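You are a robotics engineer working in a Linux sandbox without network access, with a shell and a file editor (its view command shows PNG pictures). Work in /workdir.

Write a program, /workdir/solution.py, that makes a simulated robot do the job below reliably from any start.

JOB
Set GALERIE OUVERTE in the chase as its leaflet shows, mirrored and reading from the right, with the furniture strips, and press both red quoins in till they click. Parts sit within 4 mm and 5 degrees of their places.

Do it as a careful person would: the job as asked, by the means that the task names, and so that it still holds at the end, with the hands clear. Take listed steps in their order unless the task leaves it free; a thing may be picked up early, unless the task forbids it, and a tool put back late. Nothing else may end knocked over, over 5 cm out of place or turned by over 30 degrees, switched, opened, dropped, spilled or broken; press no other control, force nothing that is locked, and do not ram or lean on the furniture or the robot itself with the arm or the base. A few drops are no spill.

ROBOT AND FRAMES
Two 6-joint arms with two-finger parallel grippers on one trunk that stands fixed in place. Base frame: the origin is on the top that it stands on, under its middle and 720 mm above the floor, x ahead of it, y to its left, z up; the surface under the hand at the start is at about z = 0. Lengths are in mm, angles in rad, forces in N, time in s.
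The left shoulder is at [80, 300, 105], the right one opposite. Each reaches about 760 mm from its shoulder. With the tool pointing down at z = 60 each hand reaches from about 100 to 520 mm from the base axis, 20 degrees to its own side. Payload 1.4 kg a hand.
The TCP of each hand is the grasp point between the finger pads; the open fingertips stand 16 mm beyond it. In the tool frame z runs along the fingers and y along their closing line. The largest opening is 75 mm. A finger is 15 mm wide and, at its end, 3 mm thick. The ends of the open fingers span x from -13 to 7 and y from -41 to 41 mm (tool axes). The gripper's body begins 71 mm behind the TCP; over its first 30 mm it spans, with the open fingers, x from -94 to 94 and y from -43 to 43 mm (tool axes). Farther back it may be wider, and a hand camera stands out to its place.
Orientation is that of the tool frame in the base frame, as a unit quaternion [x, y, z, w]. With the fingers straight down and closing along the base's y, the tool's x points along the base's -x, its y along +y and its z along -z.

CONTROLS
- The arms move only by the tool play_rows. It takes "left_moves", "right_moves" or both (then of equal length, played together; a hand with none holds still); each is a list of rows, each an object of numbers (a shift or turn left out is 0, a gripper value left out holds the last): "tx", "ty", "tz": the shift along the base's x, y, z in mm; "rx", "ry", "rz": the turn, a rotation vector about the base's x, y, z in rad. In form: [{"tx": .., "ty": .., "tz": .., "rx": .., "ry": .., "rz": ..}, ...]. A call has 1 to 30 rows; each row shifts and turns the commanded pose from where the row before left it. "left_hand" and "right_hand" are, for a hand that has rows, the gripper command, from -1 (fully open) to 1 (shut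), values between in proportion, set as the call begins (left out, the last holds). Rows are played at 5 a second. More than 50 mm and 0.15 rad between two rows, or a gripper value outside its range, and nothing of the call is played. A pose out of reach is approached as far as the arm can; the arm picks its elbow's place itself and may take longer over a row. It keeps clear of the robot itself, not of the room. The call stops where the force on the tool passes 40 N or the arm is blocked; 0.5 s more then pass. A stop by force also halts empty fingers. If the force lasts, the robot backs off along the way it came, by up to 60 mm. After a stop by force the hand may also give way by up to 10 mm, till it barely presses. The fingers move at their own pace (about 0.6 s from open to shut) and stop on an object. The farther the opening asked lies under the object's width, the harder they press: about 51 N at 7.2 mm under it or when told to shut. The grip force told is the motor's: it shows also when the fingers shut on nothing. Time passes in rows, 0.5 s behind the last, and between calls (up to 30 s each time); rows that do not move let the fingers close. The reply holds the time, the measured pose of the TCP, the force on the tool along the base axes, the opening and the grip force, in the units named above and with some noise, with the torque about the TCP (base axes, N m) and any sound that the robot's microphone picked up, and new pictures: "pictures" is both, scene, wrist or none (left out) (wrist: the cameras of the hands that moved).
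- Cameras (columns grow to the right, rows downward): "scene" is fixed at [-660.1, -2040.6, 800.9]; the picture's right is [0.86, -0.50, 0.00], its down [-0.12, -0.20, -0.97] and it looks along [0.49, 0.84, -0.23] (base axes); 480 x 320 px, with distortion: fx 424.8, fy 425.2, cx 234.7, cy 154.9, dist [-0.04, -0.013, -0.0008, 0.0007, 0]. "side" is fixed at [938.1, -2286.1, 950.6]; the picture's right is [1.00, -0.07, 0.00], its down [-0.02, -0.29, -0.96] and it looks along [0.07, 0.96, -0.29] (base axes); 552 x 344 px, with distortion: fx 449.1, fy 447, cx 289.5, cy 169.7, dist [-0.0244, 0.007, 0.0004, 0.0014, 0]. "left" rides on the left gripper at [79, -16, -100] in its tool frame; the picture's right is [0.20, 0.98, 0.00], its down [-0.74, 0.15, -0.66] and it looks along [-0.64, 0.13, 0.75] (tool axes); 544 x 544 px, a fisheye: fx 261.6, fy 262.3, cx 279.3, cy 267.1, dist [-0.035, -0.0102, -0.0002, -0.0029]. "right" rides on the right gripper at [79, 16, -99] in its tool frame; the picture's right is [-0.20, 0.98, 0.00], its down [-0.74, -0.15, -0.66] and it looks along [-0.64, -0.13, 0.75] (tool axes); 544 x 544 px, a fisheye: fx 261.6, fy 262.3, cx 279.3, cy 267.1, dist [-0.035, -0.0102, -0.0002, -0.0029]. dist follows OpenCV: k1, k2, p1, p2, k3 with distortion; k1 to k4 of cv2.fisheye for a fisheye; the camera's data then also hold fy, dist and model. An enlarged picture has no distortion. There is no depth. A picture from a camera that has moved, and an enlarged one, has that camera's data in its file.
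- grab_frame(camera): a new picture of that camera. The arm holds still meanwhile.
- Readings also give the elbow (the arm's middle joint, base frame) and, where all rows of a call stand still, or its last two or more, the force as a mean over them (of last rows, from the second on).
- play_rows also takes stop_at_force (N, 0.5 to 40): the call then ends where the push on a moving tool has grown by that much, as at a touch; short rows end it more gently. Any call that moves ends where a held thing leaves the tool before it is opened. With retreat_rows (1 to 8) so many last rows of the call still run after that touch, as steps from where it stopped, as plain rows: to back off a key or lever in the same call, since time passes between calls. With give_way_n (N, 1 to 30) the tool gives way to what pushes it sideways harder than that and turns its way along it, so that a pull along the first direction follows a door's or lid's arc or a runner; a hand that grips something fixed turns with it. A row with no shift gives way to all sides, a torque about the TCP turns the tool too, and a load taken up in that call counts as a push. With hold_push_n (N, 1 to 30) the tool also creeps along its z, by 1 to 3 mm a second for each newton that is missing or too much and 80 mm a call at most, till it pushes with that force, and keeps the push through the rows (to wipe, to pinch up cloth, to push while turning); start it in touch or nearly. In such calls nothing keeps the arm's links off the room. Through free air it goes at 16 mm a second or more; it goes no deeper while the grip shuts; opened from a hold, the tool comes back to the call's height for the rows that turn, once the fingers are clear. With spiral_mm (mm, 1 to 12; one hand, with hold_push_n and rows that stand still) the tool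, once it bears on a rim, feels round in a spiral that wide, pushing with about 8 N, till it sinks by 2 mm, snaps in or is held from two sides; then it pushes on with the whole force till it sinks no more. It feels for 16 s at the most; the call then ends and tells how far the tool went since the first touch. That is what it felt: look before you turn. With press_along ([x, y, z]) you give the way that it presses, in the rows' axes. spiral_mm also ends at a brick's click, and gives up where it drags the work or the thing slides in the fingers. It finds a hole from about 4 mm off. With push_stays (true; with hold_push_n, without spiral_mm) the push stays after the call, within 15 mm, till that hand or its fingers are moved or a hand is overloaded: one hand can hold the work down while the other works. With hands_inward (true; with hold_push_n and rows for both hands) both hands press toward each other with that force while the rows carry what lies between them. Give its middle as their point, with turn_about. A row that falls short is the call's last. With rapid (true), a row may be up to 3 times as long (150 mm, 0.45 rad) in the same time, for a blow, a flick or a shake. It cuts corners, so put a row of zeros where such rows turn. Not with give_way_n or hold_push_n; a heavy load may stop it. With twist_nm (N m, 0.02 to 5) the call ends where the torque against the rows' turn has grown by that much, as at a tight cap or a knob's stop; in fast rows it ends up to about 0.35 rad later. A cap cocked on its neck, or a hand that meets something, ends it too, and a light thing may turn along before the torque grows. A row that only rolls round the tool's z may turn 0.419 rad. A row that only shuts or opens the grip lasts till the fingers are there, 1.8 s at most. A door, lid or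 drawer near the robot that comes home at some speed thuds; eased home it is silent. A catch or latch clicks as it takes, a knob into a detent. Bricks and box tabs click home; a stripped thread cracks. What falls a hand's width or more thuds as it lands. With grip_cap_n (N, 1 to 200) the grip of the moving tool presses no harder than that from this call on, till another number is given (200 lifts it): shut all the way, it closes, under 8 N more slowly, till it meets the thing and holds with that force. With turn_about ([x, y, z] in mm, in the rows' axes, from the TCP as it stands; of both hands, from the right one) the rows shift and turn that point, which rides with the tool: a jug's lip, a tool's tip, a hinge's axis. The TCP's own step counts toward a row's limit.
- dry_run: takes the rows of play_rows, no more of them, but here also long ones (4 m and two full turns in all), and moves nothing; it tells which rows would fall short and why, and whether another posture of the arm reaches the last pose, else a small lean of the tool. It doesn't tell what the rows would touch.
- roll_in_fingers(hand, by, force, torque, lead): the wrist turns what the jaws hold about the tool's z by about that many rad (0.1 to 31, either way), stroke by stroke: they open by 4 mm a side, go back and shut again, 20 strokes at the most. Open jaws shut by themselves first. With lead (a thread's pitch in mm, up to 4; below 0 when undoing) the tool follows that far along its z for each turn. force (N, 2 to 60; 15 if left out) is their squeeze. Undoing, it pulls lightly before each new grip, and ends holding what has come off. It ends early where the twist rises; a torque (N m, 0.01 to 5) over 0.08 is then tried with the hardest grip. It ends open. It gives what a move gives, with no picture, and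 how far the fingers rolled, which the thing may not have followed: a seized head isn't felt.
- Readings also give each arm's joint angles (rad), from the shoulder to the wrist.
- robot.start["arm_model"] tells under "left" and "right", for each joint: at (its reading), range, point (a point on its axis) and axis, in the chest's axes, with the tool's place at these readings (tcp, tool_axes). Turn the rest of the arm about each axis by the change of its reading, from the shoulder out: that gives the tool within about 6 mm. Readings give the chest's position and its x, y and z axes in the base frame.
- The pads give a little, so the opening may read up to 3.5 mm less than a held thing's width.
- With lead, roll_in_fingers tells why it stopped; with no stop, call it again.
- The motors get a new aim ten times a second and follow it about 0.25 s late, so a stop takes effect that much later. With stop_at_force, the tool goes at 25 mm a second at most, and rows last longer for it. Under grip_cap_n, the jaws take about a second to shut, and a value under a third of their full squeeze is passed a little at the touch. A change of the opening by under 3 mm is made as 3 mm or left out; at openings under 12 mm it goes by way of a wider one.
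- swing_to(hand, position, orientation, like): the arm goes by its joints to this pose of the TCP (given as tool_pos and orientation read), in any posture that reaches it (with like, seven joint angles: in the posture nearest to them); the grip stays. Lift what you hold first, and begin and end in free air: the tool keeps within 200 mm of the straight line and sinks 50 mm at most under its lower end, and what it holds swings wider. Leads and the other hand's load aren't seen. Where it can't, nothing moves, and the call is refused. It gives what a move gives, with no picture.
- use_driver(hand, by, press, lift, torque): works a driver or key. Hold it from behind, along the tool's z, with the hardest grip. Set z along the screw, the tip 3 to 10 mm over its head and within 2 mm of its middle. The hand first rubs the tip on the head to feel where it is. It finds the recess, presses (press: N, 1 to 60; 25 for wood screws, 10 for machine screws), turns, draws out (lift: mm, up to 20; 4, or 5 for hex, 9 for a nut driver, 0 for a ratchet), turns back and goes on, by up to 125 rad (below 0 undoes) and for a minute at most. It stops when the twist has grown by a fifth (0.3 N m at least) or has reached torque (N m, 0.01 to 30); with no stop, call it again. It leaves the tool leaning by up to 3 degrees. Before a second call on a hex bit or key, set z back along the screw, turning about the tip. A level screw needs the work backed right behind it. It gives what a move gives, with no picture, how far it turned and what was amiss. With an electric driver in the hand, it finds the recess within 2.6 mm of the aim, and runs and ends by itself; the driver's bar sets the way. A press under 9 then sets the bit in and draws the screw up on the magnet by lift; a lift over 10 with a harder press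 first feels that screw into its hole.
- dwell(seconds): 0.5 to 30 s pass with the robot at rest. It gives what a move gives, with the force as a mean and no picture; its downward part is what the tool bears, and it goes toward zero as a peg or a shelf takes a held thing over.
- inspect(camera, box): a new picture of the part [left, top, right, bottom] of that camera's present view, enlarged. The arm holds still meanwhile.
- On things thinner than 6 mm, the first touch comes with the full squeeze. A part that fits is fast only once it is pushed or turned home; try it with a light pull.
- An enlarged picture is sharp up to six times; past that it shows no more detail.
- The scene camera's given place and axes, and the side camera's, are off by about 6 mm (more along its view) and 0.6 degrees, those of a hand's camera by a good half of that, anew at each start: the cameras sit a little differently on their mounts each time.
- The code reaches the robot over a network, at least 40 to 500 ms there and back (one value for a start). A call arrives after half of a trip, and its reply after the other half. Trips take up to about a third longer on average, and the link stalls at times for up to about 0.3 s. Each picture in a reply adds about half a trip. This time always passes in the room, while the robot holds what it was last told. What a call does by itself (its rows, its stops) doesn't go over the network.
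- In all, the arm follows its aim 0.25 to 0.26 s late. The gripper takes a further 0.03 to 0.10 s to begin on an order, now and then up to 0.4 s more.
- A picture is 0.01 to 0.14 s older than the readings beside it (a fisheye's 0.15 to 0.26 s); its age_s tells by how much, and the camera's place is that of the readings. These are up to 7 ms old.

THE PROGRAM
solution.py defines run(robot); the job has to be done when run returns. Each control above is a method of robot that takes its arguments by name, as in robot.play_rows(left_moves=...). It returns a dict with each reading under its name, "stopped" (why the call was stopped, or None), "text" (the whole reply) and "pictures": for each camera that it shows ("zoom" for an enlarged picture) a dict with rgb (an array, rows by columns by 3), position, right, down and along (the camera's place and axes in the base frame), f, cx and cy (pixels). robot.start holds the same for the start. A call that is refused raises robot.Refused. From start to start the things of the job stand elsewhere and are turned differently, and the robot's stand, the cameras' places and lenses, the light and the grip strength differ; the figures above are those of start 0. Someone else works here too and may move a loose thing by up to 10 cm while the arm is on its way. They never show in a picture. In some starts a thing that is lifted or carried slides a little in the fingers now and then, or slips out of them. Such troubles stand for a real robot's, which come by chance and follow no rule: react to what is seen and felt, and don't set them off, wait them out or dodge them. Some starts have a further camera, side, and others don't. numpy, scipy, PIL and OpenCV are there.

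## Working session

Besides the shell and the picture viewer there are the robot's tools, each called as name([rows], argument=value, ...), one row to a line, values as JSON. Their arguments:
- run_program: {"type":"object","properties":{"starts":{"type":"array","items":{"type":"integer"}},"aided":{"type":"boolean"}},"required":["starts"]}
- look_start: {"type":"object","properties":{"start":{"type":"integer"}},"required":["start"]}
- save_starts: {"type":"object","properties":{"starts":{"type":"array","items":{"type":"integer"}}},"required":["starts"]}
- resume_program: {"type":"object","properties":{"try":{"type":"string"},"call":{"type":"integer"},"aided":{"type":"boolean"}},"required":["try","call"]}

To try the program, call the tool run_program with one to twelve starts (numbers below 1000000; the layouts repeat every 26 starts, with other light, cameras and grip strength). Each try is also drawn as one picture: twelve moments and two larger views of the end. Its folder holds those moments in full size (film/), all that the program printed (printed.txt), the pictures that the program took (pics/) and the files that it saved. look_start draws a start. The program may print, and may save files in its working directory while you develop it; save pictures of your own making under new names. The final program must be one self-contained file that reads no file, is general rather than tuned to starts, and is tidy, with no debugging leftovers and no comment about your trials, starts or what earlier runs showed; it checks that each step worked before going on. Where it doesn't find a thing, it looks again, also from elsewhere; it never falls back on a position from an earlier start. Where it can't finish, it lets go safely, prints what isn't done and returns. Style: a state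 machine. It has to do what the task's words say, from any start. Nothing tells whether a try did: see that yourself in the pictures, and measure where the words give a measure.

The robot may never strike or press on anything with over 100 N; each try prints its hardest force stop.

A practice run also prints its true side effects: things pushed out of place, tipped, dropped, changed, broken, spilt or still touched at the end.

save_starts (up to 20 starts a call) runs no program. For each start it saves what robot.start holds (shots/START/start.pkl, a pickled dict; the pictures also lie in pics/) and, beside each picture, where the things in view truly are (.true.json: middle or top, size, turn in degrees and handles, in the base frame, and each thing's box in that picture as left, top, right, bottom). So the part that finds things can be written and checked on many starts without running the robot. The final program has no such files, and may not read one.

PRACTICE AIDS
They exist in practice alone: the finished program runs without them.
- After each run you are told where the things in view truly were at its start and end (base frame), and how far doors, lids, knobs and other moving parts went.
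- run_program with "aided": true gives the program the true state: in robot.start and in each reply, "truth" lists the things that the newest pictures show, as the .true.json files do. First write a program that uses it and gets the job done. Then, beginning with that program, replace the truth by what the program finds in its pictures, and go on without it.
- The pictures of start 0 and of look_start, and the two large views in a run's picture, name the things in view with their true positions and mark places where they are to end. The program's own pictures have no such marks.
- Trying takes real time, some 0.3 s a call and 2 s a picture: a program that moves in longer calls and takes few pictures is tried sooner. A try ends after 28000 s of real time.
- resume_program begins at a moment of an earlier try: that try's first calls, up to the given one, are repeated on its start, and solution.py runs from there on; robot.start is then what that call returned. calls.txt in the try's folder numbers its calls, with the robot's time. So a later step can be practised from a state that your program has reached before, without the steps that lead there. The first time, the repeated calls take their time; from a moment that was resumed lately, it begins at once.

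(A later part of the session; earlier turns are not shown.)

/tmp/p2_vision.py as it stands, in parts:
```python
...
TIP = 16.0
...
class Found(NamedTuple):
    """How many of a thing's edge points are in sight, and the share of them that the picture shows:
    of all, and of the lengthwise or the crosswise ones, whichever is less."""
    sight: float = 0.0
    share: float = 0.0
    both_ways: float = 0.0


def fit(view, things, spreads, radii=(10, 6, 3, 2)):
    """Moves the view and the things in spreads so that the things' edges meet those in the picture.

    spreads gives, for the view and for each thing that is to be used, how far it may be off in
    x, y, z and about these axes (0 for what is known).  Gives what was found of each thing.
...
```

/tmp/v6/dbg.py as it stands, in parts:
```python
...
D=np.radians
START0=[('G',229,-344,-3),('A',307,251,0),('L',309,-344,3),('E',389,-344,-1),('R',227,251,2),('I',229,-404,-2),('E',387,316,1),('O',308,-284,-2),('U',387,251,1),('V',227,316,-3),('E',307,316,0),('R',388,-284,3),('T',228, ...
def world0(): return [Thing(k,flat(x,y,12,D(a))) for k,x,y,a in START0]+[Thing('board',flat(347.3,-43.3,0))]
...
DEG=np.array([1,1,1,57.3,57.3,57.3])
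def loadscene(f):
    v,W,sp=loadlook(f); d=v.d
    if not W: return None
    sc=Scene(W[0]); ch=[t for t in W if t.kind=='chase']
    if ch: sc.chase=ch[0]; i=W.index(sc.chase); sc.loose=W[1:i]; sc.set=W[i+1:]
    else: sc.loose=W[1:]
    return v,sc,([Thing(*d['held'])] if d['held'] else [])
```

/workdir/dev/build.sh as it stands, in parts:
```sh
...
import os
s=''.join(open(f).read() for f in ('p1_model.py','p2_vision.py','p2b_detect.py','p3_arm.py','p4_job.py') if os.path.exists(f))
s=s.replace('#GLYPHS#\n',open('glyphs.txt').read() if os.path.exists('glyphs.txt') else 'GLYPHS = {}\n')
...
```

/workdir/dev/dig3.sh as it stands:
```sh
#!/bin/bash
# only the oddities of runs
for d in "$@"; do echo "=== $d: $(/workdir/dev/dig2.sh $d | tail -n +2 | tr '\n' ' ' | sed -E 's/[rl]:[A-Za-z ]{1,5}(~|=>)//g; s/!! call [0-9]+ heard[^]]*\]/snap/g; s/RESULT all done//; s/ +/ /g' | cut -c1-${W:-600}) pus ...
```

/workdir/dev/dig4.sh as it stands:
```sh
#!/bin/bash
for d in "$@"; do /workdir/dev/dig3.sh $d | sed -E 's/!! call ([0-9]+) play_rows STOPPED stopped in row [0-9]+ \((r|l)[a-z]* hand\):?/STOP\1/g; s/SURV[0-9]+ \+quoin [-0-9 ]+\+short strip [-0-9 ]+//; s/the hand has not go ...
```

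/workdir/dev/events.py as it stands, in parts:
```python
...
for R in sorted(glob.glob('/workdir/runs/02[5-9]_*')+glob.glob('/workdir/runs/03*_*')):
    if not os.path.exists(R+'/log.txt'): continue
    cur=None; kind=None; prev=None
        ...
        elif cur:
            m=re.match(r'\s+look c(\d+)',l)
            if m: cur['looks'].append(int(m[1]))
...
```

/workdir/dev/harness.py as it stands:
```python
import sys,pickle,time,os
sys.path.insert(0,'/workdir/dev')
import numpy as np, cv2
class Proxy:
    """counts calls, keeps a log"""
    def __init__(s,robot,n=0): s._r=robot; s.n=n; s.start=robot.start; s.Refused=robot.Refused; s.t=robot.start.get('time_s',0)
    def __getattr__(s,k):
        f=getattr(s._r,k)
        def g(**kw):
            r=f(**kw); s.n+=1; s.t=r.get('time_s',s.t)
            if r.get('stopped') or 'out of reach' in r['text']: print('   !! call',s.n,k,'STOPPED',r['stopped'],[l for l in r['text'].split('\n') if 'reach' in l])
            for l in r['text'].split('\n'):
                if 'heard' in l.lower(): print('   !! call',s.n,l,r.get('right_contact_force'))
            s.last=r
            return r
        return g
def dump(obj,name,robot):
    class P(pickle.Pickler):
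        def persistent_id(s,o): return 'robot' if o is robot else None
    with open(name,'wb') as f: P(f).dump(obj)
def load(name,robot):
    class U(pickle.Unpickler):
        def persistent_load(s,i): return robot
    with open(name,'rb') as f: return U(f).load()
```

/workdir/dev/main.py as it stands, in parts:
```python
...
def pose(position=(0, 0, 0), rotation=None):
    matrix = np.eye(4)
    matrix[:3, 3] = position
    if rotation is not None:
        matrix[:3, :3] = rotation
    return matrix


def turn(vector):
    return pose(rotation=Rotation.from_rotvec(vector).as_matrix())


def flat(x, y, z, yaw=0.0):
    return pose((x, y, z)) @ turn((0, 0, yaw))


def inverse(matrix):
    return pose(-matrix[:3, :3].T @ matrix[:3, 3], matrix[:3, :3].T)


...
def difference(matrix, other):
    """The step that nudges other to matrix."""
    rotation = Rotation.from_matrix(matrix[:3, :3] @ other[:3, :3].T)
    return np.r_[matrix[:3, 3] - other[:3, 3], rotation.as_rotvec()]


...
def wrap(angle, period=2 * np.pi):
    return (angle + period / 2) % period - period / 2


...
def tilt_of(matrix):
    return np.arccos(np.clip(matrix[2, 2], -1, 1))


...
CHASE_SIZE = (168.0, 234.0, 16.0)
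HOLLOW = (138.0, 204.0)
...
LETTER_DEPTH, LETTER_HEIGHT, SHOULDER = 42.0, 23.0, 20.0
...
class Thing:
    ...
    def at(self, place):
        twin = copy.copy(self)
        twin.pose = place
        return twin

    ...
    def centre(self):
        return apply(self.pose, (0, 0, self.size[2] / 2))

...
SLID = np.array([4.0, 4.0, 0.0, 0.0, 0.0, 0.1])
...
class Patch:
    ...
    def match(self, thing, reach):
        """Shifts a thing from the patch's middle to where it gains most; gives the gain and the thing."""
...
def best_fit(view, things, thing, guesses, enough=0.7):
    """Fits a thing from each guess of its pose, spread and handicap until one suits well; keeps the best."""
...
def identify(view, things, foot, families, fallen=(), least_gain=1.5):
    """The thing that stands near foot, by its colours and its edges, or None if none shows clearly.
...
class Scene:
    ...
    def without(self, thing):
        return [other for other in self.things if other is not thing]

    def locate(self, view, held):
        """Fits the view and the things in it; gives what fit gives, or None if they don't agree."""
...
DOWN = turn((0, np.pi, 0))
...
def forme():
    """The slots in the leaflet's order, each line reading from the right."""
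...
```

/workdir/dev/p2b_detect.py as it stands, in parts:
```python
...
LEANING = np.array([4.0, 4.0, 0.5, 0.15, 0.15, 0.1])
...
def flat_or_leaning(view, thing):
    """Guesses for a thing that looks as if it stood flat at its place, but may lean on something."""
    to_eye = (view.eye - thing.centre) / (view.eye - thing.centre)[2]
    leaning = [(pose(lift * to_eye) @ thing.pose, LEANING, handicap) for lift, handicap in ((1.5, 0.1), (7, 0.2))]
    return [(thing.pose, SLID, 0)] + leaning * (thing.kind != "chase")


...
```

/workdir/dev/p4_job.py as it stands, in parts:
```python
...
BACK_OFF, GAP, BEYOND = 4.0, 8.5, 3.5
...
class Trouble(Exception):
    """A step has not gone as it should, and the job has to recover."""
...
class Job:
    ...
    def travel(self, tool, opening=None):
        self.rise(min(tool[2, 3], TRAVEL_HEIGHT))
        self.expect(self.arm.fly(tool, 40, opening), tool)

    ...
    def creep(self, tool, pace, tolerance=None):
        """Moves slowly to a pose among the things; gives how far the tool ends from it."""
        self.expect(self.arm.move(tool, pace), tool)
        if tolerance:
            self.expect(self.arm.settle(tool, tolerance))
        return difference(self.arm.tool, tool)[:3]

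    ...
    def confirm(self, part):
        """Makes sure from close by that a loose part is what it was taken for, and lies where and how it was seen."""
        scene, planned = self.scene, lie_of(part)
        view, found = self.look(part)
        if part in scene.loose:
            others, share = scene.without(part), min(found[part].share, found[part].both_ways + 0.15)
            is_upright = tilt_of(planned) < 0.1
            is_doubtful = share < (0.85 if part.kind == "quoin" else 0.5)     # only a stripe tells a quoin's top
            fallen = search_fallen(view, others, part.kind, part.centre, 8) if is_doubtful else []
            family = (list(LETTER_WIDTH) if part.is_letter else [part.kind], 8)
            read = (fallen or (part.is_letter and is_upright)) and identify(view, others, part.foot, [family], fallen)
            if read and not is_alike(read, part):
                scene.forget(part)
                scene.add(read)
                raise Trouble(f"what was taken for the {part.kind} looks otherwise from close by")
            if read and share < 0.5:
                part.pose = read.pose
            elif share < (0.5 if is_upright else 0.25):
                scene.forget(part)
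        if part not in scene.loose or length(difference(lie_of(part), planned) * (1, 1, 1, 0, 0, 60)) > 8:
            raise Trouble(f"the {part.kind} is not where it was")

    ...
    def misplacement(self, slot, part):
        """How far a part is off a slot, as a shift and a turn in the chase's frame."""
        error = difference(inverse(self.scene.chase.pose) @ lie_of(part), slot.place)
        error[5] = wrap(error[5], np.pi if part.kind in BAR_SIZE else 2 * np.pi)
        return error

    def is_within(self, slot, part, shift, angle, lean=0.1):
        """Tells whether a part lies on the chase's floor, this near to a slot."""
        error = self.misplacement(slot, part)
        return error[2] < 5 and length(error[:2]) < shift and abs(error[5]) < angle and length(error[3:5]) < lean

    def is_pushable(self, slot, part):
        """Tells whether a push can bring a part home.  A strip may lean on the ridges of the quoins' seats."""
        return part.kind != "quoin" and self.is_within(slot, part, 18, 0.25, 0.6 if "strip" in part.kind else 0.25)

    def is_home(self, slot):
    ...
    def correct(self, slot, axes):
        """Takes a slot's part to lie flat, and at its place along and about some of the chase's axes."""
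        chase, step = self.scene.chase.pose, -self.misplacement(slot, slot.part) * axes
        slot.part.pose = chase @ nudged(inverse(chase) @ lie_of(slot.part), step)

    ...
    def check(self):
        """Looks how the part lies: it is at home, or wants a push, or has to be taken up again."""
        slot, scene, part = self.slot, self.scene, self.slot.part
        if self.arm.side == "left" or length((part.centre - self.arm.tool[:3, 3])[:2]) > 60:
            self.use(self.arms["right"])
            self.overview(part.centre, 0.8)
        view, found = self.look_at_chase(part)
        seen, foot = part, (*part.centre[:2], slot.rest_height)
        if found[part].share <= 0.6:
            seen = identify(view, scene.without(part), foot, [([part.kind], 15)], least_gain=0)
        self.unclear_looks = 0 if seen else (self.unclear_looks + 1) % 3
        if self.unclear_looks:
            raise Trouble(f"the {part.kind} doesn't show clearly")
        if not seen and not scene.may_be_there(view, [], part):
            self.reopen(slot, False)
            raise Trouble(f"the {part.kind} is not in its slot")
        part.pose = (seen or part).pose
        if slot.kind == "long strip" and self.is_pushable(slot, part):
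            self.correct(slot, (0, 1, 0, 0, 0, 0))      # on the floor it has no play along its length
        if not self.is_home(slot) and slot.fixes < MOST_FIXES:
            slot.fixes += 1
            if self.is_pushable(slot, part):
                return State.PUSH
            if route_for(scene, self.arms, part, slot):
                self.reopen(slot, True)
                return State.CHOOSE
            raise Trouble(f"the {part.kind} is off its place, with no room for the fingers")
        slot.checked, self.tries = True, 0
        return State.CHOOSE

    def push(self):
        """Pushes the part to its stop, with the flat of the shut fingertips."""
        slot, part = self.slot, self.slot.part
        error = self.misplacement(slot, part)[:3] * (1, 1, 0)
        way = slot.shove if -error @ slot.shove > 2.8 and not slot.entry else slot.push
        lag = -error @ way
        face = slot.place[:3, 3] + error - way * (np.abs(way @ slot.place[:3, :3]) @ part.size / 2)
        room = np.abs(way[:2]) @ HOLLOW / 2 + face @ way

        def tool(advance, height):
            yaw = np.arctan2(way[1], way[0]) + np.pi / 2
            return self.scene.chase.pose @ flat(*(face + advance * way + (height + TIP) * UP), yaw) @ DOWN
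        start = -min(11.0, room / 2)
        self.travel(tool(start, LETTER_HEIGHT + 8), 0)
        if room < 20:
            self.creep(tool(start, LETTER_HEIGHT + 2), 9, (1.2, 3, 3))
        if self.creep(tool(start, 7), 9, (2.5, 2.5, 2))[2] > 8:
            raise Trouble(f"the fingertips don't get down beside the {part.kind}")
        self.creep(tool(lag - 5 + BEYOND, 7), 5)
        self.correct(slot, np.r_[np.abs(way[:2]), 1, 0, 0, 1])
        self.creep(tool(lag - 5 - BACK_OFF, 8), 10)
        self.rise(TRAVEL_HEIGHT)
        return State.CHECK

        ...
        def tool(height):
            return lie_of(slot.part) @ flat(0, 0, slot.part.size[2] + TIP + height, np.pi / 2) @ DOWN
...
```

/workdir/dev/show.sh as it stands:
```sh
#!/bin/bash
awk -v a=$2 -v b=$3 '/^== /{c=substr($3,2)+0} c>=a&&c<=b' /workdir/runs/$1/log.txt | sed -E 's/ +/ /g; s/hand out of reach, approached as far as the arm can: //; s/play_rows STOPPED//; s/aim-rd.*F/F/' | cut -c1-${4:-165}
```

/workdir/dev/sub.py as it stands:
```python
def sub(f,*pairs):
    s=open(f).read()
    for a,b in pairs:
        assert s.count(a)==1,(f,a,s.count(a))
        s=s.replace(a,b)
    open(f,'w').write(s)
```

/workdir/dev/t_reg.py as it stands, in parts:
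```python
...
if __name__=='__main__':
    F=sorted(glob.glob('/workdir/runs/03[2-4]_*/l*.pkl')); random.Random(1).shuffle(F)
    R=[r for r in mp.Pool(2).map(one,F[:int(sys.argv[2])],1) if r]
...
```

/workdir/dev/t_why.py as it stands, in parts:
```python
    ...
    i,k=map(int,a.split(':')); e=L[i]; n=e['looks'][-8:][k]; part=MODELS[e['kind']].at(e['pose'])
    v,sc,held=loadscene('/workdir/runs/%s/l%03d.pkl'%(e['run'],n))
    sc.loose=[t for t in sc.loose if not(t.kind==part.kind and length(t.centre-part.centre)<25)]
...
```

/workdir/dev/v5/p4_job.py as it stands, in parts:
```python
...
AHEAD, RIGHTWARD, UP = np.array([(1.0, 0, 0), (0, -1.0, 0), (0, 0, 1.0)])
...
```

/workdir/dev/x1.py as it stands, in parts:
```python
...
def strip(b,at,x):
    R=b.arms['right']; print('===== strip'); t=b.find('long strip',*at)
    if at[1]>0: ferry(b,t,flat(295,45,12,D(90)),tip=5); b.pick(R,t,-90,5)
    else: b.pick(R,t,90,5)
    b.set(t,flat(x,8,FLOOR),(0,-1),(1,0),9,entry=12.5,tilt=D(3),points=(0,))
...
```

```bash
cd /workdir/dev; cat > t_over.py <<'EOF'
from dbg import *
import re,glob,random
def test(f,truth):
    v,sc,held=loadscene(f)
    part=[t for t in sc.set if t.kind=='long strip'][-1]; k=len([t for t in sc.set if t.kind=='long strip'])
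    slot=[s for s in forme() if s.kind=='long strip'][k-1]
    if not sc.locate(v,held): return
    home=sc.chase.pose@slot.place; others=sc.without(part)
    off=lambda t:(difference(inverse(sc.chase.pose)@t.pose,slot.place)*DEG).round(0)[[0,1,2,3,5]]
    out=[]
    t=part.at(part.pose); f0=best_fit(v,others,t,[(part.pose,SLID,0)]); out.append('as %.2f/%.2f %s'%(f0.share,f0.both_ways,off(t)))
    s=identify(v,others,(*part.centre[:2],15),[(['long strip'],15)],least_gain=0); out.append('id %s'%(off(s) if s else None))
    for y in(10,-10):
        t=part.at(home); g=best_fit(v,others,t,[(part.pose@pose((0,y,7))@turn((.075*np.sign(y),0,0)),np.array([4,6,0,0,0,.1]),0)]); out.append('%+d %.2f/%.2f %s'%(y,g.share,g.both_ways,off(t)))
    print(truth,f.split('/')[-1][1:4],' | '.join(out).replace('. ',' ').replace('  ',' ').replace('-0','0'))
for n in(655,663,694,725,728,731,737,743,775,778): test('/workdir/runs/036_start10/l%03d.pkl'%n,'over')
C=[]
for R in glob.glob('/workdir/runs/03[2-4]_*'):
    st=None
    for l in open(R+'/log.txt'):
        if l.startswith('== '): st=l
        m=re.match(r'\s+look c(\d+)',l)
        if m: n=int(m[1])
        m=re.match(r'\s+unsure long strip \[(.*?)\]',l)
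        if m and 'CHECK' in st: C.append(([float(x) for x in m[1].split()],'%s/l%03d.pkl'%(R,n)))
a=np.array([c[0] for c in C]); print(len(C),np.percentile(a[:,1],(1,5,25,50)),np.percentile(a[:,2],(1,5,25,50)))
C.sort(key=lambda c:c[0][1]+c[0][2])
for c in C[:14]+C[60::40]: test(c[1],'floor')
EOF
OMP_NUM_THREADS=1 python3 t_over.py
```

```text
over 655 as 0.74/0.73 [-8 12 3 7 2.] | id [-7 12 0 0 -1.] | +10 0.59/0.12 [-11 26 12 12  3.] | -10 0.74/0.41 [-11  6  9  3 0.]
over 663 as 0.46/0.19 [ 1 0 0 0 -1.] | id [ 1 11 0 0 -1.] | +10 0.62/0.60 [0 12 7 4 0.] | -10 0.45/0.22 [ 0 -13  7 -4 -2.]
over 694 as 0.48/0.25 [ 2 1 0 0 -2.] | id [ 3 11 0 0 -2.] | +10 0.58/0.55 [0 12 7 4 0.] | -10 0.53/0.49 [ -1 -14  7 -4 -4.]
over 725 as 0.36/0.17 [ 2 1 0 0 -2.] | id None | +10 0.53/0.50 [0 12 7 4 0.] | -10 0.42/0.09 [-1 -9 7 -4 -3.]
over 728 as 0.58/0.23 [ 2 2 0 0 -2.] | id [ 2 16 2 4 -1.] | +10 0.74/0.74 [-1 12 7 4 0.] | -10 0.59/0.45 [-1 -9 7 -4 -4.]
over 731 as 0.52/0.51 [-1 12 7 2 -1.] | id None | +10 0.41/0.09 [-4 24 14 6 2.] | -10 0.44/0.20 [-3 2 14 -2 -2.]
over 737 as 0.74/0.73 [-1 13 7 2 -1.] | id [ 3 19 0 0 -2.] | +10 0.47/0.12 [-4 25 14 6 2.] | -10 0.57/0.56 [-4 12 14 -2 -3.]
over 743 as 0.54/0.50 [-1 15 7 2 -1.] | id None | +10 0.43/0.10 [-4 26 14 6 1.] | -10 0.45/0.14 [-4 4 14 -2 -3.]
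over 775 as 0.37/0.18 [ 2 1 0 0 -2.] | id None | +10 0.51/0.48 [0 12 7 4 0.] | -10 0.43/0.09 [-1 -9 7 -4 -3.]
over 778 as 0.61/0.26 [ 2 1 0 0 -2.] | id [ 2 15 2 4 0.] | +10 0.73/0.73 [-1 12 7 4 0.] | -10 0.61/0.40 [-1 -9 7 -4 -4.]
150 [0.16 0.19 0.61 0.88] [0.13 0.17 0.58 0.86]
floor 558 as 0.15/0.13 [-6 1 0 0 0.] | id [-7 1 1 0 1.] | +10 0.17/0.04 [-7 11 7 4 1.] | -10 0.13/0.03 [-7 -9 7 -4 0.]
floor 538 as 0.16/0.13 [-7 1 0 0 0.] | id [-8 1 1 0 1.] | +10 0.15/0.04 [-8 11 7 4 1.] | -10 0.11/0.03 [-7 -9 7 -4 0.]
floor 638 as 0.16/0.13 [-6 1 0 0 -1.] | id [-8 1 1 1 0.] | +10 0.15/0.04 [-7 10 7 4 0.] | -10 0.10/0.03 [-7 -9 7 -4 -1.]
floor 576 as 0.18/0.13 [-6 1 0 0 -1.] | id [-7 1 1 1 1.] | +10 0.17/0.05 [-7 9 7 4 1.] | -10 0.19/0.06 [ -7 -10  7 -4  0.]
floor 555 as 0.17/0.15 [-6 1 0 0 -1.] | id [-8 1 1 0 0.] | +10 0.06/0.02 [-7 11 7 4 1.] | -10 0.12/0.03 [-8 -9 7 -4 0.]
floor 572 as 0.17/0.16 [-6 1 0 0 0.] | id [-6 1 1 0 -1.] | +10 0.24/0.06 [-5 11 7 4 1.] | -10 0.30/0.11 [-5 -8 7 -4 -2.]
floor 543 as 0.18/0.16 [-5 1 0 0 0.] | id [-7 1 1 1 1.] | +10 0.17/0.04 [-6 10 7 4 1.] | -10 0.21/0.05 [-6 -8 7 -4 1.]
floor 564 as 0.20/0.17 [-7 0 0 0 -1.] | id [-9 1 1 1 0.] | +10 0.24/0.06 [-8 10 7 4 1.] | -10 0.26/0.08 [-7 -9 7 -4 -1.]
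floor 907 as 0.19/0.19 [-3 0 0 3 -1.] | id [ 0 -2 1 1 0.] | +10 0.38/0.10 [-2 10 7 7 2.] | -10 0.37/0.12 [ -2 -10  6 -1 0.]
floor 583 as 0.21/0.18 [-6 3 0 0 0.] | id [-7 1 1 0 1.] | +10 0.16/0.04 [-7 11 7 4 0.] | -10 0.18/0.06 [-6 -8 7 -4 -1.]
floor 571 as 0.21/0.18 [-6 3 0 0 0.] | id [-7 1 1 1 1.] | +10 0.20/0.05 [-7 10 7 4 1.] | -10 0.27/0.07 [ -6 -10  7 -4 0.]
floor 567 as 0.22/0.20 [-4 1 0 0 -1.] | id [-5 1 1 1 -1.] | +10 0.27/0.06 [-4 11 7 4 1.] | -10 0.38/0.10 [-3 -9 7 -4 -2.]
floor 566 as 0.22/0.21 [-8 0 0 0 0.] | id [-8 1 1 1 1.] | +10 0.21/0.04 [-8 9 7 4 0.] | -10 0.25/0.10 [ -8 -10  7 -4  1.]
floor 589 as 0.24/0.21 [-7 1 0 0 0.] | id [-8 1 1 0 1.] | +10 0.22/0.06 [-8 10 7 4 1.] | -10 0.20/0.06 [-7 -9 7 -4 -1.]
floor 304 as 0.84/0.84 [ 0 0 0 0 0.] | id [ 0 0 0 0 0.] | +10 0.82/0.29 [-1 10 7 4 1.] | -10 0.75/0.27 [ -1 -11  7 -4 -1.]
floor 284 as 0.90/0.90 [0 1 0 0 0.] | id [0 1 0 0 0.] | +10 0.89/0.31 [-1 9 7 4 1.] | -10 0.81/0.30 [ -1 -11  7 -4 -1.]
floor 288 as 0.95/0.95 [-10  1  0  0  0.] | id [-10  1  0  0  0.] | +10 0.78/0.24 [-11 12  7  4  1.] | -10 0.77/0.23 [-11 -10  7 -4 0.]
```

```bash
cd /workdir/dev; python3 - <<'EOF'
import re,glob,numpy as np,collections
D=collections.defaultdict(list)
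for f in glob.glob('/workdir/runs/03[1-4]_*/log.txt'):
    st=None
    for l in open(f):
        if l.startswith('== '): st=l.split()[1]
        m=re.match(r'\s+unsure (.*?) \[(.*?)\]',l)
        if m and st=='CHECK': D[m[1] if len(m[1])>1 else 'letter'].append([float(x) for x in m[2].split()])
for k,v in D.items():
    v=np.array(v); print(k,len(v),'share<=.6',(v[:,1]<=.6).sum(),'extra both<.45',((v[:,1]>.6)&(v[:,2]<.45)).sum(),'both<.35',((v[:,1]>.6)&(v[:,2]<.35)).sum())
EOF
./dig4.sh 036_start23 | cut -c1-1500; ./show.sh 036_start23 0 2000 170 | grep -B8 -A6 "force on the tool"
```

```text
short strip 126 share<=.6 18 extra both<.45 1 both<.35 0
letter 1350 share<=.6 1 extra both<.45 11 both<.35 3
long strip 200 share<=.6 52 extra both<.45 0 both<.35 0
quoin 106 share<=.6 0 extra both<.45 0 both<.35 0
=== 036_start23: DROP +L 297 -368 24 2 DROP +R 408 -289 27 131 [0 1 0.] r:R 1.6>1.6~ +R 389 -294 27 -4 [-0 1 0.] r:R 1.6>0.3~ DROP +I 283 -197 27 178 DROP SURV356 +long strip 423 -159 20 -1 DROP SURV465 +V 231 153 23 -29 DROP +E 275 11 22 158 [-0 0.1 -1 ] l:E 3.0>1.9~ {c543 PICK: what was taken for E looks otherwise from close by} l:E 1.5>1.6~ +E 266 57 24 -35 [ 0 -1 -0.] l:E 1.6>0.3~ !! call 565 play_rows STOPPED None ['left hand out of reach, !! call 566 play_rows STOPPED None ['left hand out of reach, !! call 567 play_rows STOPPED None ['left hand  pushes 17
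== SET c739 t1432 ('long strip', 16)
 carry c742(3) r err [ 0.1 1. 2.4 0. -0.5 -0.3] F [-0.2 0.3 1.5] w 16.0
 look c743 n 1371 0.90 innov [ 0.1 -1.4 0.2 0. 0.1 -0.1] 2.0s low: []
 held long strip [60.91 0.65 0.65] [-0.1 -0.2 -0.1 -0.1 0.1 -0.1]
 creep c744(1) r err [-0.5 1.1 1.3 -0.6 -0. -0. ] F [0.1 1.5 0.7] w 16.0
 creep c746(2) r err [-0.6 -0.8 -0.9 -0.1 -0. -0.2] F [-0.5 0.3 0.2] w 16.0
 creep c747(1) r err [ 0.4 3.1 0.2 0. -0. -0.1] F [ 0.8 2.2 -0.4] w 16.0
 creep c749(2) r err [ 0.5 2.7 4.7 0.3 -0.3 0.1] F [-2.6 -1.8 6.8] w 16.0
 !! call 750  stopped in row 1 (right hand): the force on the tool passed its limit at 40 N (the readings are from after the stop); the commanded pose is now the measured
SET: stopped in row 1 (right hand): the force on the tool passed its limit at 40 N (the readings are from after the stop); the commanded pose is now the measured one
== RECOVER c750 t1453 ('long strip', 16)
 travel c752(1) r err [ 0.3 1. 0.7 -0. 0.2 0.1] F [ 0.1 -0.2 -1.7] w 75.0
 look c753 n 1550 0.83 innov [ 0.1 0.2 -0.4 -0.1 -0. 0.1] 6.7s low: []
 NEW long strip [ 233. -131. 24.] -0 up [-0.3 0. 1. ]
== CHOOSE c753 t1456 
== INSPECT c753 t1456 ('long strip', 16)
```

```bash
cd /workdir/dev; python3 - <<'EOF'
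from sub import sub
sub('p2b_detect.py',
('''    leaning = [(pose(lift * to_eye) @ thing.pose, LEANING, handicap) for lift, handicap in ((1.5, 0.1), (7, 0.2))]
''','''    leaning = [(pose(lift * to_eye) @ thing.pose @ turn(slope * AHEAD), LEANING, handicap)
               for lift, slope, handicap in ((1.5, 0.0, 0.1), (7, 0.075, 0.15), (7, -0.075, 0.15))]
'''))
sub('p2_vision.py',
('''    both_ways: float = 0.0

''','''    both_ways: float = 0.0

    @property
    def quality(self):
        return min(self.share, self.both_ways + 0.15)

'''))
sub('p4_job.py',
('''            others, share = scene.without(part), min(found[part].share, found[part].both_ways + 0.15)
            is_upright = tilt_of(planned) < 0.1
            is_doubtful = share < (0.85 if part.kind == "quoin" else 0.5)     # only a stripe tells a quoin's top
''','''            others, quality, is_upright = scene.without(part), found[part].quality, tilt_of(planned) < 0.1
            is_doubtful = quality < (0.85 if part.kind == "quoin" else 0.5)     # only a stripe tells a quoin's top
'''),
('''            if read and share < 0.5:''','''            if read and quality < 0.5:'''),
('''            elif share < (0.5 if is_upright else 0.25):''','''            elif quality < (0.5 if is_upright else 0.25):'''),
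('''        if found[part].share <= 0.6:
''','''        if found[part].share <= 0.6 or found[part].quality < 0.5:
'''),
('''    def is_pushable(self, slot, part):
        """Tells whether a push can bring a part home.  A strip may lean on the ridges of the quoins' seats."""
        return part.kind != "quoin" and self.is_within(slot, part, 18, 0.25, 0.6 if "strip" in part.kind else 0.25)
''','''    def overhangs(self, slot, part):
        """Tells whether a long strip lies along its slot, but with an end on the rim or on the short strip."""
        x, y, z, _, _, yaw = np.abs(self.misplacement(slot, part))
        return part.kind == "long strip" and x < 18 and 5 < y < 40 and z < 10 and yaw < 0.12

    def is_pushable(self, slot, part):
        """Tells whether a push can bring a part home.  A strip may lean on the ridges of the quoins' seats."""
        is_near = self.is_within(slot, part, 18, 0.25, 0.6 if "strip" in part.kind else 0.25)
        return part.kind != "quoin" and (is_near or self.overhangs(slot, part))
'''),
('''        if slot.kind == "long strip" and self.is_pushable(slot, part):
''','''        if slot.kind == "long strip" and self.is_pushable(slot, part) and not self.overhangs(slot, part):
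'''),
('''        way = slot.shove if -error @ slot.shove > 2.8 and not slot.entry else slot.push
        lag = -error @ way
''','''        way, low = slot.shove if -error @ slot.shove > 2.8 and not slot.entry else slot.push, 7
        if self.overhangs(slot, part):
            way, low = np.sign(error[1]) * RIGHTWARD, 20
        lag = -error @ way
'''),
('''            yaw = np.arctan2(way[1], way[0]) + np.pi / 2
            return self.scene.chase.pose @ flat(*(face + advance * way + (height + TIP) * UP), yaw) @ DOWN
        start = -min(11.0, room / 2)
        self.travel(tool(start, LETTER_HEIGHT + 8), 0)
        if room < 20:
            self.creep(tool(start, LETTER_HEIGHT + 2), 9, (1.2, 3, 3))
        if self.creep(tool(start, 7), 9, (2.5, 2.5, 2))[2] > 8:
            raise Trouble(f"the fingertips don't get down beside the {part.kind}")
        self.creep(tool(lag - 5 + BEYOND, 7), 5)
        self.correct(slot, np.r_[np.abs(way[:2]), 1, 0, 0, 1])
        self.creep(tool(lag - 5 - BACK_OFF, 8), 10)
''','''            place = flat(*(face + advance * way + (height + TIP) * UP), way[0] * np.pi / 2)
            return self.scene.chase.pose @ place @ DOWN
        start = -min(11.0, room / 2)
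        self.travel(tool(start, low + 24), 0)
        if room < 20:
            self.creep(tool(start, LETTER_HEIGHT + 2), 9, (1.2, 3, 3))
        if self.creep(tool(start, low), 9, (2.5, 2.5, 2))[2] > 8:
            raise Trouble(f"the fingertips don't get down beside the {part.kind}")
        self.creep(tool(lag - 5 + BEYOND, low), 5)
        self.correct(slot, np.r_[np.abs(way[:2]), 1, 0, 0, 1])
        self.creep(tool(lag - 5 - BACK_OFF, low + 1), 10)
'''),
('''        room = np.abs(way[:2]) @ HOLLOW / 2 + face @ way
''','''        room = np.inf if low > CHASE_SIZE[2] else np.abs(way[:2]) @ HOLLOW / 2 + face @ way
'''))
EOF
./build.sh; grep -n "def push" -A28 p4_job.py; OMP_NUM_THREADS=1 python3 t_over.py | cut -d'|' -f1,2
```

```text
682:    def push(self):
683-        """Pushes the part to its stop, with the flat of the shut fingertips."""
684-        slot, part = self.slot, self.slot.part
685-        error = self.misplacement(slot, part)[:3] * (1, 1, 0)
686-        way, low = slot.shove if -error @ slot.shove > 2.8 and not slot.entry else slot.push, 7
687-        if self.overhangs(slot, part):
688-            way, low = np.sign(error[1]) * RIGHTWARD, 20
689-        lag = -error @ way
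690-        face = slot.place[:3, 3] + error - way * (np.abs(way @ slot.place[:3, :3]) @ part.size / 2)
691-        room = np.inf if low > CHASE_SIZE[2] else np.abs(way[:2]) @ HOLLOW / 2 + face @ way
692-
693-        def tool(advance, height):
694-            place = flat(*(face + advance * way + (height + TIP) * UP), way[0] * np.pi / 2)
695-            return self.scene.chase.pose @ place @ DOWN
696-        start = -min(11.0, room / 2)
697-        self.travel(tool(start, low + 24), 0)
698-        if room < 20:
699-            self.creep(tool(start, LETTER_HEIGHT + 2), 9, (1.2, 3, 3))
700-        if self.creep(tool(start, low), 9, (2.5, 2.5, 2))[2] > 8:
701-            raise Trouble(f"the fingertips don't get down beside the {part.kind}")
702-        self.creep(tool(lag - 5 + BEYOND, low), 5)
703-        self.correct(slot, np.r_[np.abs(way[:2]), 1, 0, 0, 1])
704-        self.creep(tool(lag - 5 - BACK_OFF, low + 1), 10)
705-        self.rise(TRAVEL_HEIGHT)
706-        return State.CHECK
707-
708-    def inspect(self):
709-        """Looks over the whole forme: after trouble in it, before the quoins are pressed and afterwards."""
710-        self.use(self.arms["right"])
over 655 as 0.74/0.73 [-8 12 3 7 2.] | id [-7 12 0 0 -1.] 
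over 663 as 0.46/0.19 [ 1 0 0 0 -1.] | id [ 1 11 0 0 -1.] 
over 694 as 0.48/0.25 [ 2 1 0 0 -2.] | id [ 3 11 0 0 -2.] 
over 725 as 0.36/0.17 [ 2 1 0 0 -2.] | id None 
over 728 as 0.58/0.23 [ 2 2 0 0 -2.] | id [-1 13 7 2 -1.] 
over 731 as 0.52/0.51 [-1 12 7 2 -1.] | id None 
over 737 as 0.74/0.73 [-1 13 7 2 -1.] | id [ 3 19 0 0 -2.] 
over 743 as 0.54/0.50 [-1 15 7 2 -1.] | id None 
over 775 as 0.37/0.18 [ 2 1 0 0 -2.] | id None 
over 778 as 0.61/0.26 [ 2 1 0 0 -2.] | id [-1 13 7 2 -1.] 
150 [0.16 0.19 0.61 0.88] [0.13 0.17 0.58 0.86]
floor 558 as 0.15/0.13 [-6 1 0 0 0.] | id [-7 1 1 0 1.] 
floor 538 as 0.16/0.13 [-7 1 0 0 0.] | id [-8 1 1 0 1.] 
floor 638 as 0.16/0.13 [-6 1 0 0 -1.] | id [-8 1 1 1 0.] 
floor 576 as 0.18/0.13 [-6 1 0 0 -1.] | id [-7 1 1 1 1.] 
floor 555 as 0.17/0.15 [-6 1 0 0 -1.] | id [-8 1 1 0 0.] 
floor 572 as 0.17/0.16 [-6 1 0 0 0.] | id [-6 1 1 0 -1.] 
floor 543 as 0.18/0.16 [-5 1 0 0 0.] | id [-7 1 1 1 1.] 
floor 564 as 0.20/0.17 [-7 0 0 0 -1.] | id [-9 1 1 1 0.] 
floor 907 as 0.19/0.19 [-3 0 0 3 -1.] | id [ 0 -2 1 1 0.] 
floor 583 as 0.21/0.18 [-6 3 0 0 0.] | id [-7 1 1 0 1.] 
floor 571 as 0.21/0.18 [-6 3 0 0 0.] | id [-7 1 1 1 1.] 
floor 567 as 0.22/0.20 [-4 1 0 0 -1.] | id [-5 1 1 1 -1.] 
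floor 566 as 0.22/0.21 [-8 0 0 0 0.] | id [-8 1 1 1 1.] 
floor 589 as 0.24/0.21 [-7 1 0 0 0.] | id [-8 1 1 0 1.] 
floor 304 as 0.84/0.84 [ 0 0 0 0 0.] | id [ 0 0 0 0 0.] 
floor 284 as 0.90/0.90 [0 1 0 0 0.] | id [0 1 0 0 0.] 
floor 288 as 0.95/0.95 [-10  1  0  0  0.] | id [-10  1  0  0  0.] 
```

```bash
cd /workdir; ls runs/036_start10 | grep -E "ck6[4-6]"; sed -n 650,656p runs/036_start10/calls.txt | cut -c1-100; cat > solution.py <<'EOF'
import sys
sys.path.insert(0,'/workdir/dev')
import wrap
def run(robot): wrap.run(robot,ck='/workdir/runs/036_start10/ck653_CHOOSE.pkl')
EOF
```

```text
ck645_SET.pkl
ck649_RECOVER.pkl
ck651_CHOOSE.pkl
ck653_CHECK.pkl
ck653_CHOOSE.pkl
ck662_CHECK.pkl
ck663_CHOOSE.pkl
ck667_SET.pkl
650 1070.1 s play_rows
651 1070.2 s grab_frame
652 1079.8 s play_rows
653 1079.9 s grab_frame
654 1083.0 s play_rows
655 1083.0 s grab_frame
656 1087.2 s play_rows
```

resume_program(try="036_start10", call=653)

```text
start 10: the program ran to its end; ended at 1923 s after 536 calls; force stops 0; side effects: none; picture: runs/037_start10/film.png
truly, at the start (base frame, mm): iron chase middle [302.0, -146.0, 20.0], turned -90.0 degrees; letter g block middle [244.0, -377.0, 24.0], turned -93.0 degrees; letter a block middle [319.0, 219.0, 24.0], turned -90.0 degrees; letter l block middle [324.0, -376.0, 24.0], turned -87.0 degrees; letter e block middle [404.0, -375.0, 24.0], turned -91.0 degrees; letter r block middle [239.0, 218.0, 24.0], turned -88.0 degrees; letter i block middle [244.0, -437.0, 24.0], turned -92.0 degrees; letter e block middle [398.0, 285.0, 24.0], turned -89.0 degrees; long furniture strip middle [435.0, 65.0, 20.0], turned -90.0 degrees; letter o block middle [323.0, -316.0, 24.0], turned -92.0 degrees; letter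 u block middle [399.0, 220.0, 24.0], turned -89.0 degrees; letter v block middle [238.0, 283.0, 24.0], turned -93.0 degrees; letter e block middle [318.0, 284.0, 24.0], turned -90.0 degrees; letter r block middle [403.0, -315.0, 24.0], turned -87.0 degrees; letter t block middle [243.0, -317.0, 24.0], turned -91.0 degrees; letter e block middle [324.0, -436.0, 24.0], turned -88.0 degrees
truly, at the end (base frame, mm): iron chase middle [302.0, -146.0, 20.0], turned -90.0 degrees; letter g block middle [350.0, -215.0, 27.0], turned -90.0 degrees; letter a block middle [350.0, -183.0, 27.0], turned -90.0 degrees; letter l block middle [350.0, -154.0, 27.0], turned -90.0 degrees; letter e block middle [350.0, -129.0, 27.0], turned -90.0 degrees; letter r block middle [291.0, -106.0, 27.0], turned -90.0 degrees; letter i block middle [350.0, -79.0, 27.0], turned -90.0 degrees; letter e block middle [290.0, -56.0, 27.0], turned -90.0 degrees; long furniture strip middle [261.0, -136.0, 30.0], turned -90.0 degrees; letter o block middle [291.0, -217.0, 27.0], turned -90.0 degrees; letter u block middle [291.0, -189.0, 27.0], turned -90.0 degrees; letter v block middle [291.0, -160.0, 27.0], turned -90.0 degrees; letter e block middle [291.0, -133.0, 27.0], turned -90.0 degrees; letter r block middle [350.0, -102.0, 27.0], turned -90.0 degrees; letter t block middle [291.0, -79.0, 27.0], turned -90.0 degrees; letter e block middle [350.0, -58.0, 27.0], turned -90.0 degrees
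["part 17 (long strip) doesn't sit in its place", 'part 18 (quoin) has not clicked', 'part 19 (quoin) is not set'] t 1923
```

```bash
cd /workdir/dev; ./show.sh 037_start10 653 730 150 | grep -v "travel" | head -75
```

```text
== CHOOSE c653 t1080 
== CHECK c653 t1080 ('long strip', 16)
 look c655 n 1852 0.85 innov [-0.4 -0.8 0.2 0. 0.1 -0.1] 2.3s low: []
 unsure long strip [207.54 0.75 0.74] [ 0.7 -2.2 0. -0. -0. 0.9]
 off slot [-8.2 10.4 3.2 0. -0. 1.6]
== PUSH c655 t1082 ('long strip', 16)
 creep c658(2) r err [-0.1 -1.1 -0.9 -0.3 -0.1 0.1] F [0.2 0.7 0.5] w 0.0
 creep c659(1) r err [ 2.5 5.1 -0.2 0.4 -0.4 -0.2] F [0.5 2.4 0.7] w 0.0
 creep c660(1) r err [ 1.5 -0.6 1.6 0.1 -0.2 -0. ] F [-1.3 -2.2 0.4] w 0.0
== CHECK c661 t1094 ('long strip', 16)
 look c663 n 1881 0.85 innov [-1.3 0.8 -0.3 -0.1 -0.2 0.4] 3.5s low: []
 unsure long strip [229.28 0.77 0.44] [ 2.6 4.2 0. 0. -0. -2.4]
 off slot [-5.2 0. 0. 0. -0. -2.5]
== PUSH c663 t1096 ('long strip', 16)
 creep c666(2) r err [-0. 0.1 -1. 0.3 -0.1 0. ] F [ 0. -1. 1.1] w 0.0
 creep c668(2) r err [ 0. -0.8 -0.7 -0.1 0.1 -0.1] F [0.3 0.4 1.4] w 0.0
 creep c669(1) r err [-3. -0.4 0.5 -0.1 0.4 -0.1] F [-2.8 -1. -0.5] w 0.0
 creep c670(1) r err [ 1.3 0.9 0.2 -0.1 0.3 0.1] F [ 1.6 1. -0.7] w 0.0
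== CHECK c671 t1111 ('long strip', 16)
 look c672 n 1489 0.90 innov [ 0.2 0.2 -0.7 0.1 -0.4 -0. ] 0.7s low: ['long strip 104 0.52']
 unsure long strip [104.93 0.52 0.3 ] [ 1.5 0. 0. 0. 0. -1. ]
CHECK: the long strip doesn't show clearly
 off slot [ 1.1 0.2 0. 0. -0. -0.7]
== RECOVER c672 t1111 ('long strip', 16)
 look c674 n 1538 0.88 innov [-1.2 0.6 -0.3 0.1 -0. 0.3] 3.4s low: []
== CHOOSE c674 t1116 
== CHECK c674 t1116 ('long strip', 16)
 look c675 n 1545 0.88 innov [ 0.4 -0.2 -0.1 -0. 0. -0.1] 2.1s low: []
 unsure long strip [193.37 0.72 0.46] [ 0.3 3.6 -0. 0. -0. -0. ]
 off slot [ 3.5 -0. 0. 0. -0. -2.4]
== PUSH c675 t1116 ('long strip', 16)
 creep c678(2) r err [-0.1 -1. -1.3 -0.5 0.1 -0. ] F [ 2.6 2.4 -1.1] w 0.0
 creep c679(1) r err [-3.1 -0.1 0. -0.4 -0. -0. ] F [-3.4 -0.1 -1.4] w 0.0
 creep c680(1) r err [ 0.8 -0.4 0.1 -0.1 -0.1 0.1] F [0.8 1.7 0.7] w 0.0
== CHECK c681 t1132 ('long strip', 16)
 look c682 n 1499 0.89 innov [-0.1 -0.3 -0.7 0.1 -0.3 -0. ] 2.2s low: ['long strip 105 0.51']
 unsure long strip [105.48 0.51 0.34] [ 1.1 0.8 0. 0. 0. -0.9]
CHECK: the long strip doesn't show clearly
 off slot [ 1.3 1.3 0. 0. -0. -0.8]
== RECOVER c682 t1132 ('long strip', 16)
 look c684 n 1762 0.87 innov [-1.5 -0.1 0.5 0.1 0.1 0.4] 3.6s low: []
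== CHOOSE c684 t1138 
== CHECK c684 t1138 ('long strip', 16)
 look c685 n 1765 0.87 innov [ 0. 0. 0.1 0.1 -0.1 -0.1] 2.2s low: []
 unsure long strip [188.5 0.72 0.42] [ 0.1 2.6 -0. 0. -0. -0.1]
 off slot [ 3.1 -0. 0. 0. -0. -2.1]
== CHOOSE c685 t1138 
 route right quoin [ 474. -314.] toolyaw 0 open 72 lean -0.00 tilt 0.0>0.0 chase 0.0s
== PICK c685 t1138 ('quoin', 17)
 look c687 n 389 0.95 innov [ 0.8 0.5 -0.1 -0.2 -0.3 0.2] 0.3s low: []
 unsure quoin [120.96 1. 1. ] [-1. -0. 0. -0. 0. 0.1]
 creep c688(1) r err [-0.3 1.1 -0.9 -0.2 0.3 0.3] F [-0.4 0.2 0.8] w 72.0
== SET c689 t1150 ('quoin', 17)
 carry c692(3) r err [-0.7 -0.1 1. -0.1 0.3 -0. ] F [-1.5 -1.1 -0.7] w 49.1
 look c693 n 1431 0.80 innov [ 0.2 -0.8 -0.3 0.1 -0.1 0.2] 3.5s low: ['long strip 128 0.45']
 held quoin [92. 0.77 0.76] [-1.3 -0. -1. -0. 0.2 0.1]
 creep c694(1) r err [-0.5 -0.4 -1. -0.3 -0.5 -0.1] F [-1.6 -0.3 -1.5] w 49.1
 creep c696(2) r err [-0.3 -0.3 -0.4 -0.3 0.2 0.1] F [-0.2 0.1 -0.2] w 49.1
 creep c697(1) r err [-4. -1.7 -0.7 -0.4 0.4 0.2] F [-3.3 -0.2 -1.2] w 49.1
 creep c698(1) r err [-0.6 -0.8 2.4 -0.1 0.3 0.1] F [ 1.7 -0.3 2.6] w 49.1
 look c699 n 1259 0.76 innov [-0.5 -0.6 0.5 0. 0.2 -0.1] 4.3s low: ['R 47 0.55', 'E 67 0.55', 'long strip 130 0.47']
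 held quoin [67. 0.79 0.78] [-0. -0.1 -0.1 -0. -0. 0. ]
== CHECK c706 t1178 ('quoin', 17)
 look c707 n 1454 0.81 innov [ 0.5 -0.3 -0.8 0.1 -0.3 0.2] 3.3s low: ['R 52 0.30', 'E 72 0.50', 'long strip 136 0.50']
 unsure quoin [83.75 0.98 0.9 ] [ 0.2 0. 0. -0. -0. -0. ]
 off slot [-1.9 0.1 2.2 0. -0. 0.5]
== CHOOSE c707 t1178 
 route right quoin [ 473. -405.] toolyaw 0 open 72 lean -0.00 tilt 0.0>0.0 chase 0.0s
== PICK c707 t1178 ('quoin', 18)
 look c709 n 208 1.00 innov [-0.2 -0.2 -1.2 0. 0.1 0.1] 0.2s low: []
 unsure quoin [122.06 0.99 0.99] [-0.1 0.6 -0. -0. -0. -0. ]
 creep c710(1) r err [-0.8 -0.1 0.1 -0.3 0.4 -0.1] F [ 2.1 -0.4 0.6] w 72.2
== SET c711 t1188 ('quoin', 18)
 carry c714(3) r err [ 0. 0.4 1.7 0.2 -0.1 -0.1] F [ 1.1 -0.3 2.1] w 49.1
 look c715 n 1324 0.87 innov [-0. -1.7 1.1 0.1 -0.1 0. ] 2.3s low: ['long strip 70 0.56']
```

```bash
cd /workdir/dev; python3 - <<'EOF'
s=open('t_over.py').read()
s=s.replace("""    s=identify(v,others,(*part.centre[:2],15),[(['long strip'],15)],least_gain=0); out.append('id %s'%(off(s) if s else None))
    for y in(10,-10):
        t=part.at(home); g=best_fit(v,others,t,[(part.pose@pose((0,y,7))@turn((.075*np.sign(y),0,0)),np.array([4,6,0,0,0,.1]),0)]); out.append""","""    for y in(3,-3):
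        t=part.at(home); g=best_fit(v,others,t,[(part.pose@pose((0,y,7))@turn((.075*np.sign(y),0,0)),np.array([4,6,0,0,0,.1]),0)]); out.append""")
s=s.replace("for n in(655,663,694,725,728,731,737,743,775,778): test('/workdir/runs/036_start10/l%03d.pkl'%n,'over')","for n in(663,694,725,728,775,778): test('/workdir/runs/036_start10/l%03d.pkl'%n,'over')\nfor n in(663,672,675,682,685): test('/workdir/runs/037_start10/l%03d.pkl'%n,'hang')")
s=s.replace("C[:14]+C[60::40]","C[::8]")
open('t_over2.py','w').write(s)
EOF
OMP_NUM_THREADS=1 python3 t_over2.py
```

```text
over 663 as 0.46/0.19 [ 1 0 0 0 -1.] | +3 0.56/0.21 [0 4 7 4 0.] | -3 0.46/0.16 [0 -2 7 -4 -1.]
over 694 as 0.48/0.25 [ 2 1 0 0 -2.] | +3 0.56/0.38 [-1 4 7 4 0.] | -3 0.49/0.20 [-1 0 7 -4 -4.]
over 725 as 0.36/0.17 [ 2 1 0 0 -2.] | +3 0.53/0.50 [0 12 7 4 0.] | -3 0.43/0.17 [0 -1 7 -4 -3.]
over 728 as 0.58/0.23 [ 2 2 0 0 -2.] | +3 0.71/0.33 [-1 6 7 4 0.] | -3 0.55/0.20 [-1 -2 7 -4 -4.]
over 775 as 0.37/0.18 [ 2 1 0 0 -2.] | +3 0.46/0.11 [0 5 7 4 0.] | -3 0.40/0.12 [0 -3 7 -4 -3.]
over 778 as 0.61/0.26 [ 2 1 0 0 -2.] | +3 0.69/0.27 [-1 6 7 4 0.] | -3 0.56/0.19 [-1 -1 7 -4 -4.]
hang 663 as 0.77/0.44 [-5 4 0 0 -2.] | +3 0.79/0.69 [-8 5 7 4 -1.] | -3 0.67/0.36 [-8 3 7 -4 -4.]
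hang 672 as 0.52/0.30 [ 1 0 0 0 -1.] | +3 0.62/0.45 [0 5 7 4 0.] | -3 0.53/0.25 [0 -1 7 -4 -1.]
hang 675 as 0.72/0.46 [ 3 3 0 0 -2.] | +3 0.80/0.80 [-1 4 7 4 0.] | -3 0.71/0.28 [-1 -4 7 -4 -5.]
hang 682 as 0.51/0.34 [ 1 1 0 0 -1.] | +3 0.62/0.44 [0 4 7 4 0.] | -3 0.49/0.23 [ 0 -1 7 -4 -1.]
hang 685 as 0.72/0.42 [ 3 3 0 0 -2.] | +3 0.78/0.61 [0 4 7 4 0.] | -3 0.70/0.25 [0 2 7 -4 -4.]
150 [0.16 0.19 0.61 0.88] [0.13 0.17 0.58 0.86]
floor 558 as 0.15/0.13 [-6 1 0 0 0.] | +3 0.20/0.19 [-7 2 7 4 1.] | -3 0.21/0.17 [-6 1 7 -4 -1.]
floor 907 as 0.19/0.19 [-3 0 0 3 -1.] | +3 0.41/0.12 [-2 3 7 7 2.] | -3 0.53/0.49 [-2 -1 7 -1 0.]
floor 533 as 0.31/0.28 [ -4  1  0  0 180.] | +3 0.40/0.36 [ -6  1  7  0 179.] | -3 0.27/0.27 [ -6  2  7  0 -179.]
floor 575 as 0.43/0.42 [-4 2 0 0 -1.] | +3 0.37/0.36 [-5 1 7 4 1.] | -3 0.42/0.37 [-4 1 7 -4 -1.]
floor 565 as 0.48/0.48 [-4 1 0 0 0.] | +3 0.26/0.25 [-7 2 7 4 1.] | -3 0.37/0.35 [-5 0 7 -4 0.]
floor 575 as 0.75/0.70 [ 0 1 0 0 0.] | +3 0.81/0.76 [-1 2 7 4 1.] | -3 0.79/0.78 [-1 -1 7 -4 -1.]
floor 597 as 0.86/0.73 [ 0 1 0 0 0.] | +3 0.91/0.75 [-1 2 7 4 1.] | -3 0.91/0.87 [-1 0 7 -4 -1.]
floor 563 as 0.86/0.78 [ 0 1 0 0 0.] | +3 0.88/0.69 [-1 2 7 4 1.] | -3 0.88/0.85 [-1 -1 7 -4 -1.]
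floor 546 as 0.88/0.82 [ 0 1 0 0 0.] | +3 0.95/0.81 [-1 2 7 4 1.] | -3 0.89/0.64 [-1 1 7 -4 -1.]
floor 545 as 0.89/0.85 [ 0 1 0 0 0.] | +3 0.94/0.78 [-1 2 7 4 1.] | -3 0.91/0.90 [-1 0 7 -4 -1.]
floor 272 as 0.88/0.88 [-9 0 0 0 0.] | +3 0.72/0.71 [-11  2  7  4  1.] | -3 0.57/0.56 [-10 0  7 -4 0.]
floor 268 as 0.89/0.88 [-9 1 0 0 0.] | +3 0.79/0.45 [-11  2  7  4  1.] | -3 0.51/0.48 [-10 0  7 -4 0.]
floor 291 as 0.89/0.89 [-1 0 0 0 0.] | +3 0.79/0.71 [-1 2 7 4 1.] | -3 0.79/0.78 [-1 0 7 -4 0.]
floor 552 as 0.90/0.90 [ 0 0 0 0 0.] | +3 0.96/0.86 [-1 2 7 4 1.] | -3 0.91/0.90 [-1 0 7 -4 -1.]
floor 558 as 0.91/0.91 [ 0 0 0 0 0.] | +3 0.95/0.78 [-1 2 7 4 1.] | -3 0.94/0.92 [-1 0 7 -4 -1.]
floor 294 as 0.92/0.91 [-10  1  0  0  1.] | +3 0.80/0.30 [-11  4  7  4  1.] | -3 0.89/0.87 [-11 0  7 -4 0.]
floor 285 as 0.93/0.92 [-9 1 0 0 0.] | +3 0.78/0.22 [-10  5  7  4  1.] | -3 0.87/0.85 [-10 -1  7 -4 -1.]
floor 280 as 0.93/0.93 [-1 0 0 0 0.] | +3 0.85/0.54 [-2 3 7 4 1.] | -3 0.91/0.90 [-2 0 7 -4 -1.]
floor 286 as 0.96/0.96 [-12  1  0  0 -1.] | +3 0.14/0.14 [-9 2 7 4 3.] | -3 0.88/0.87 [-13 0  7 -4 -2.]
```

```bash
cd /workdir/dev; python3 - <<'EOF'
from sub import sub
sub('p4_job.py',
('''        if self.overhangs(slot, part):
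            way, low''','''        if self.overhangs(slot, part) and error[0] > -2.5:
            way, low'''))
EOF
./build.sh
```

```text
(no output)
```

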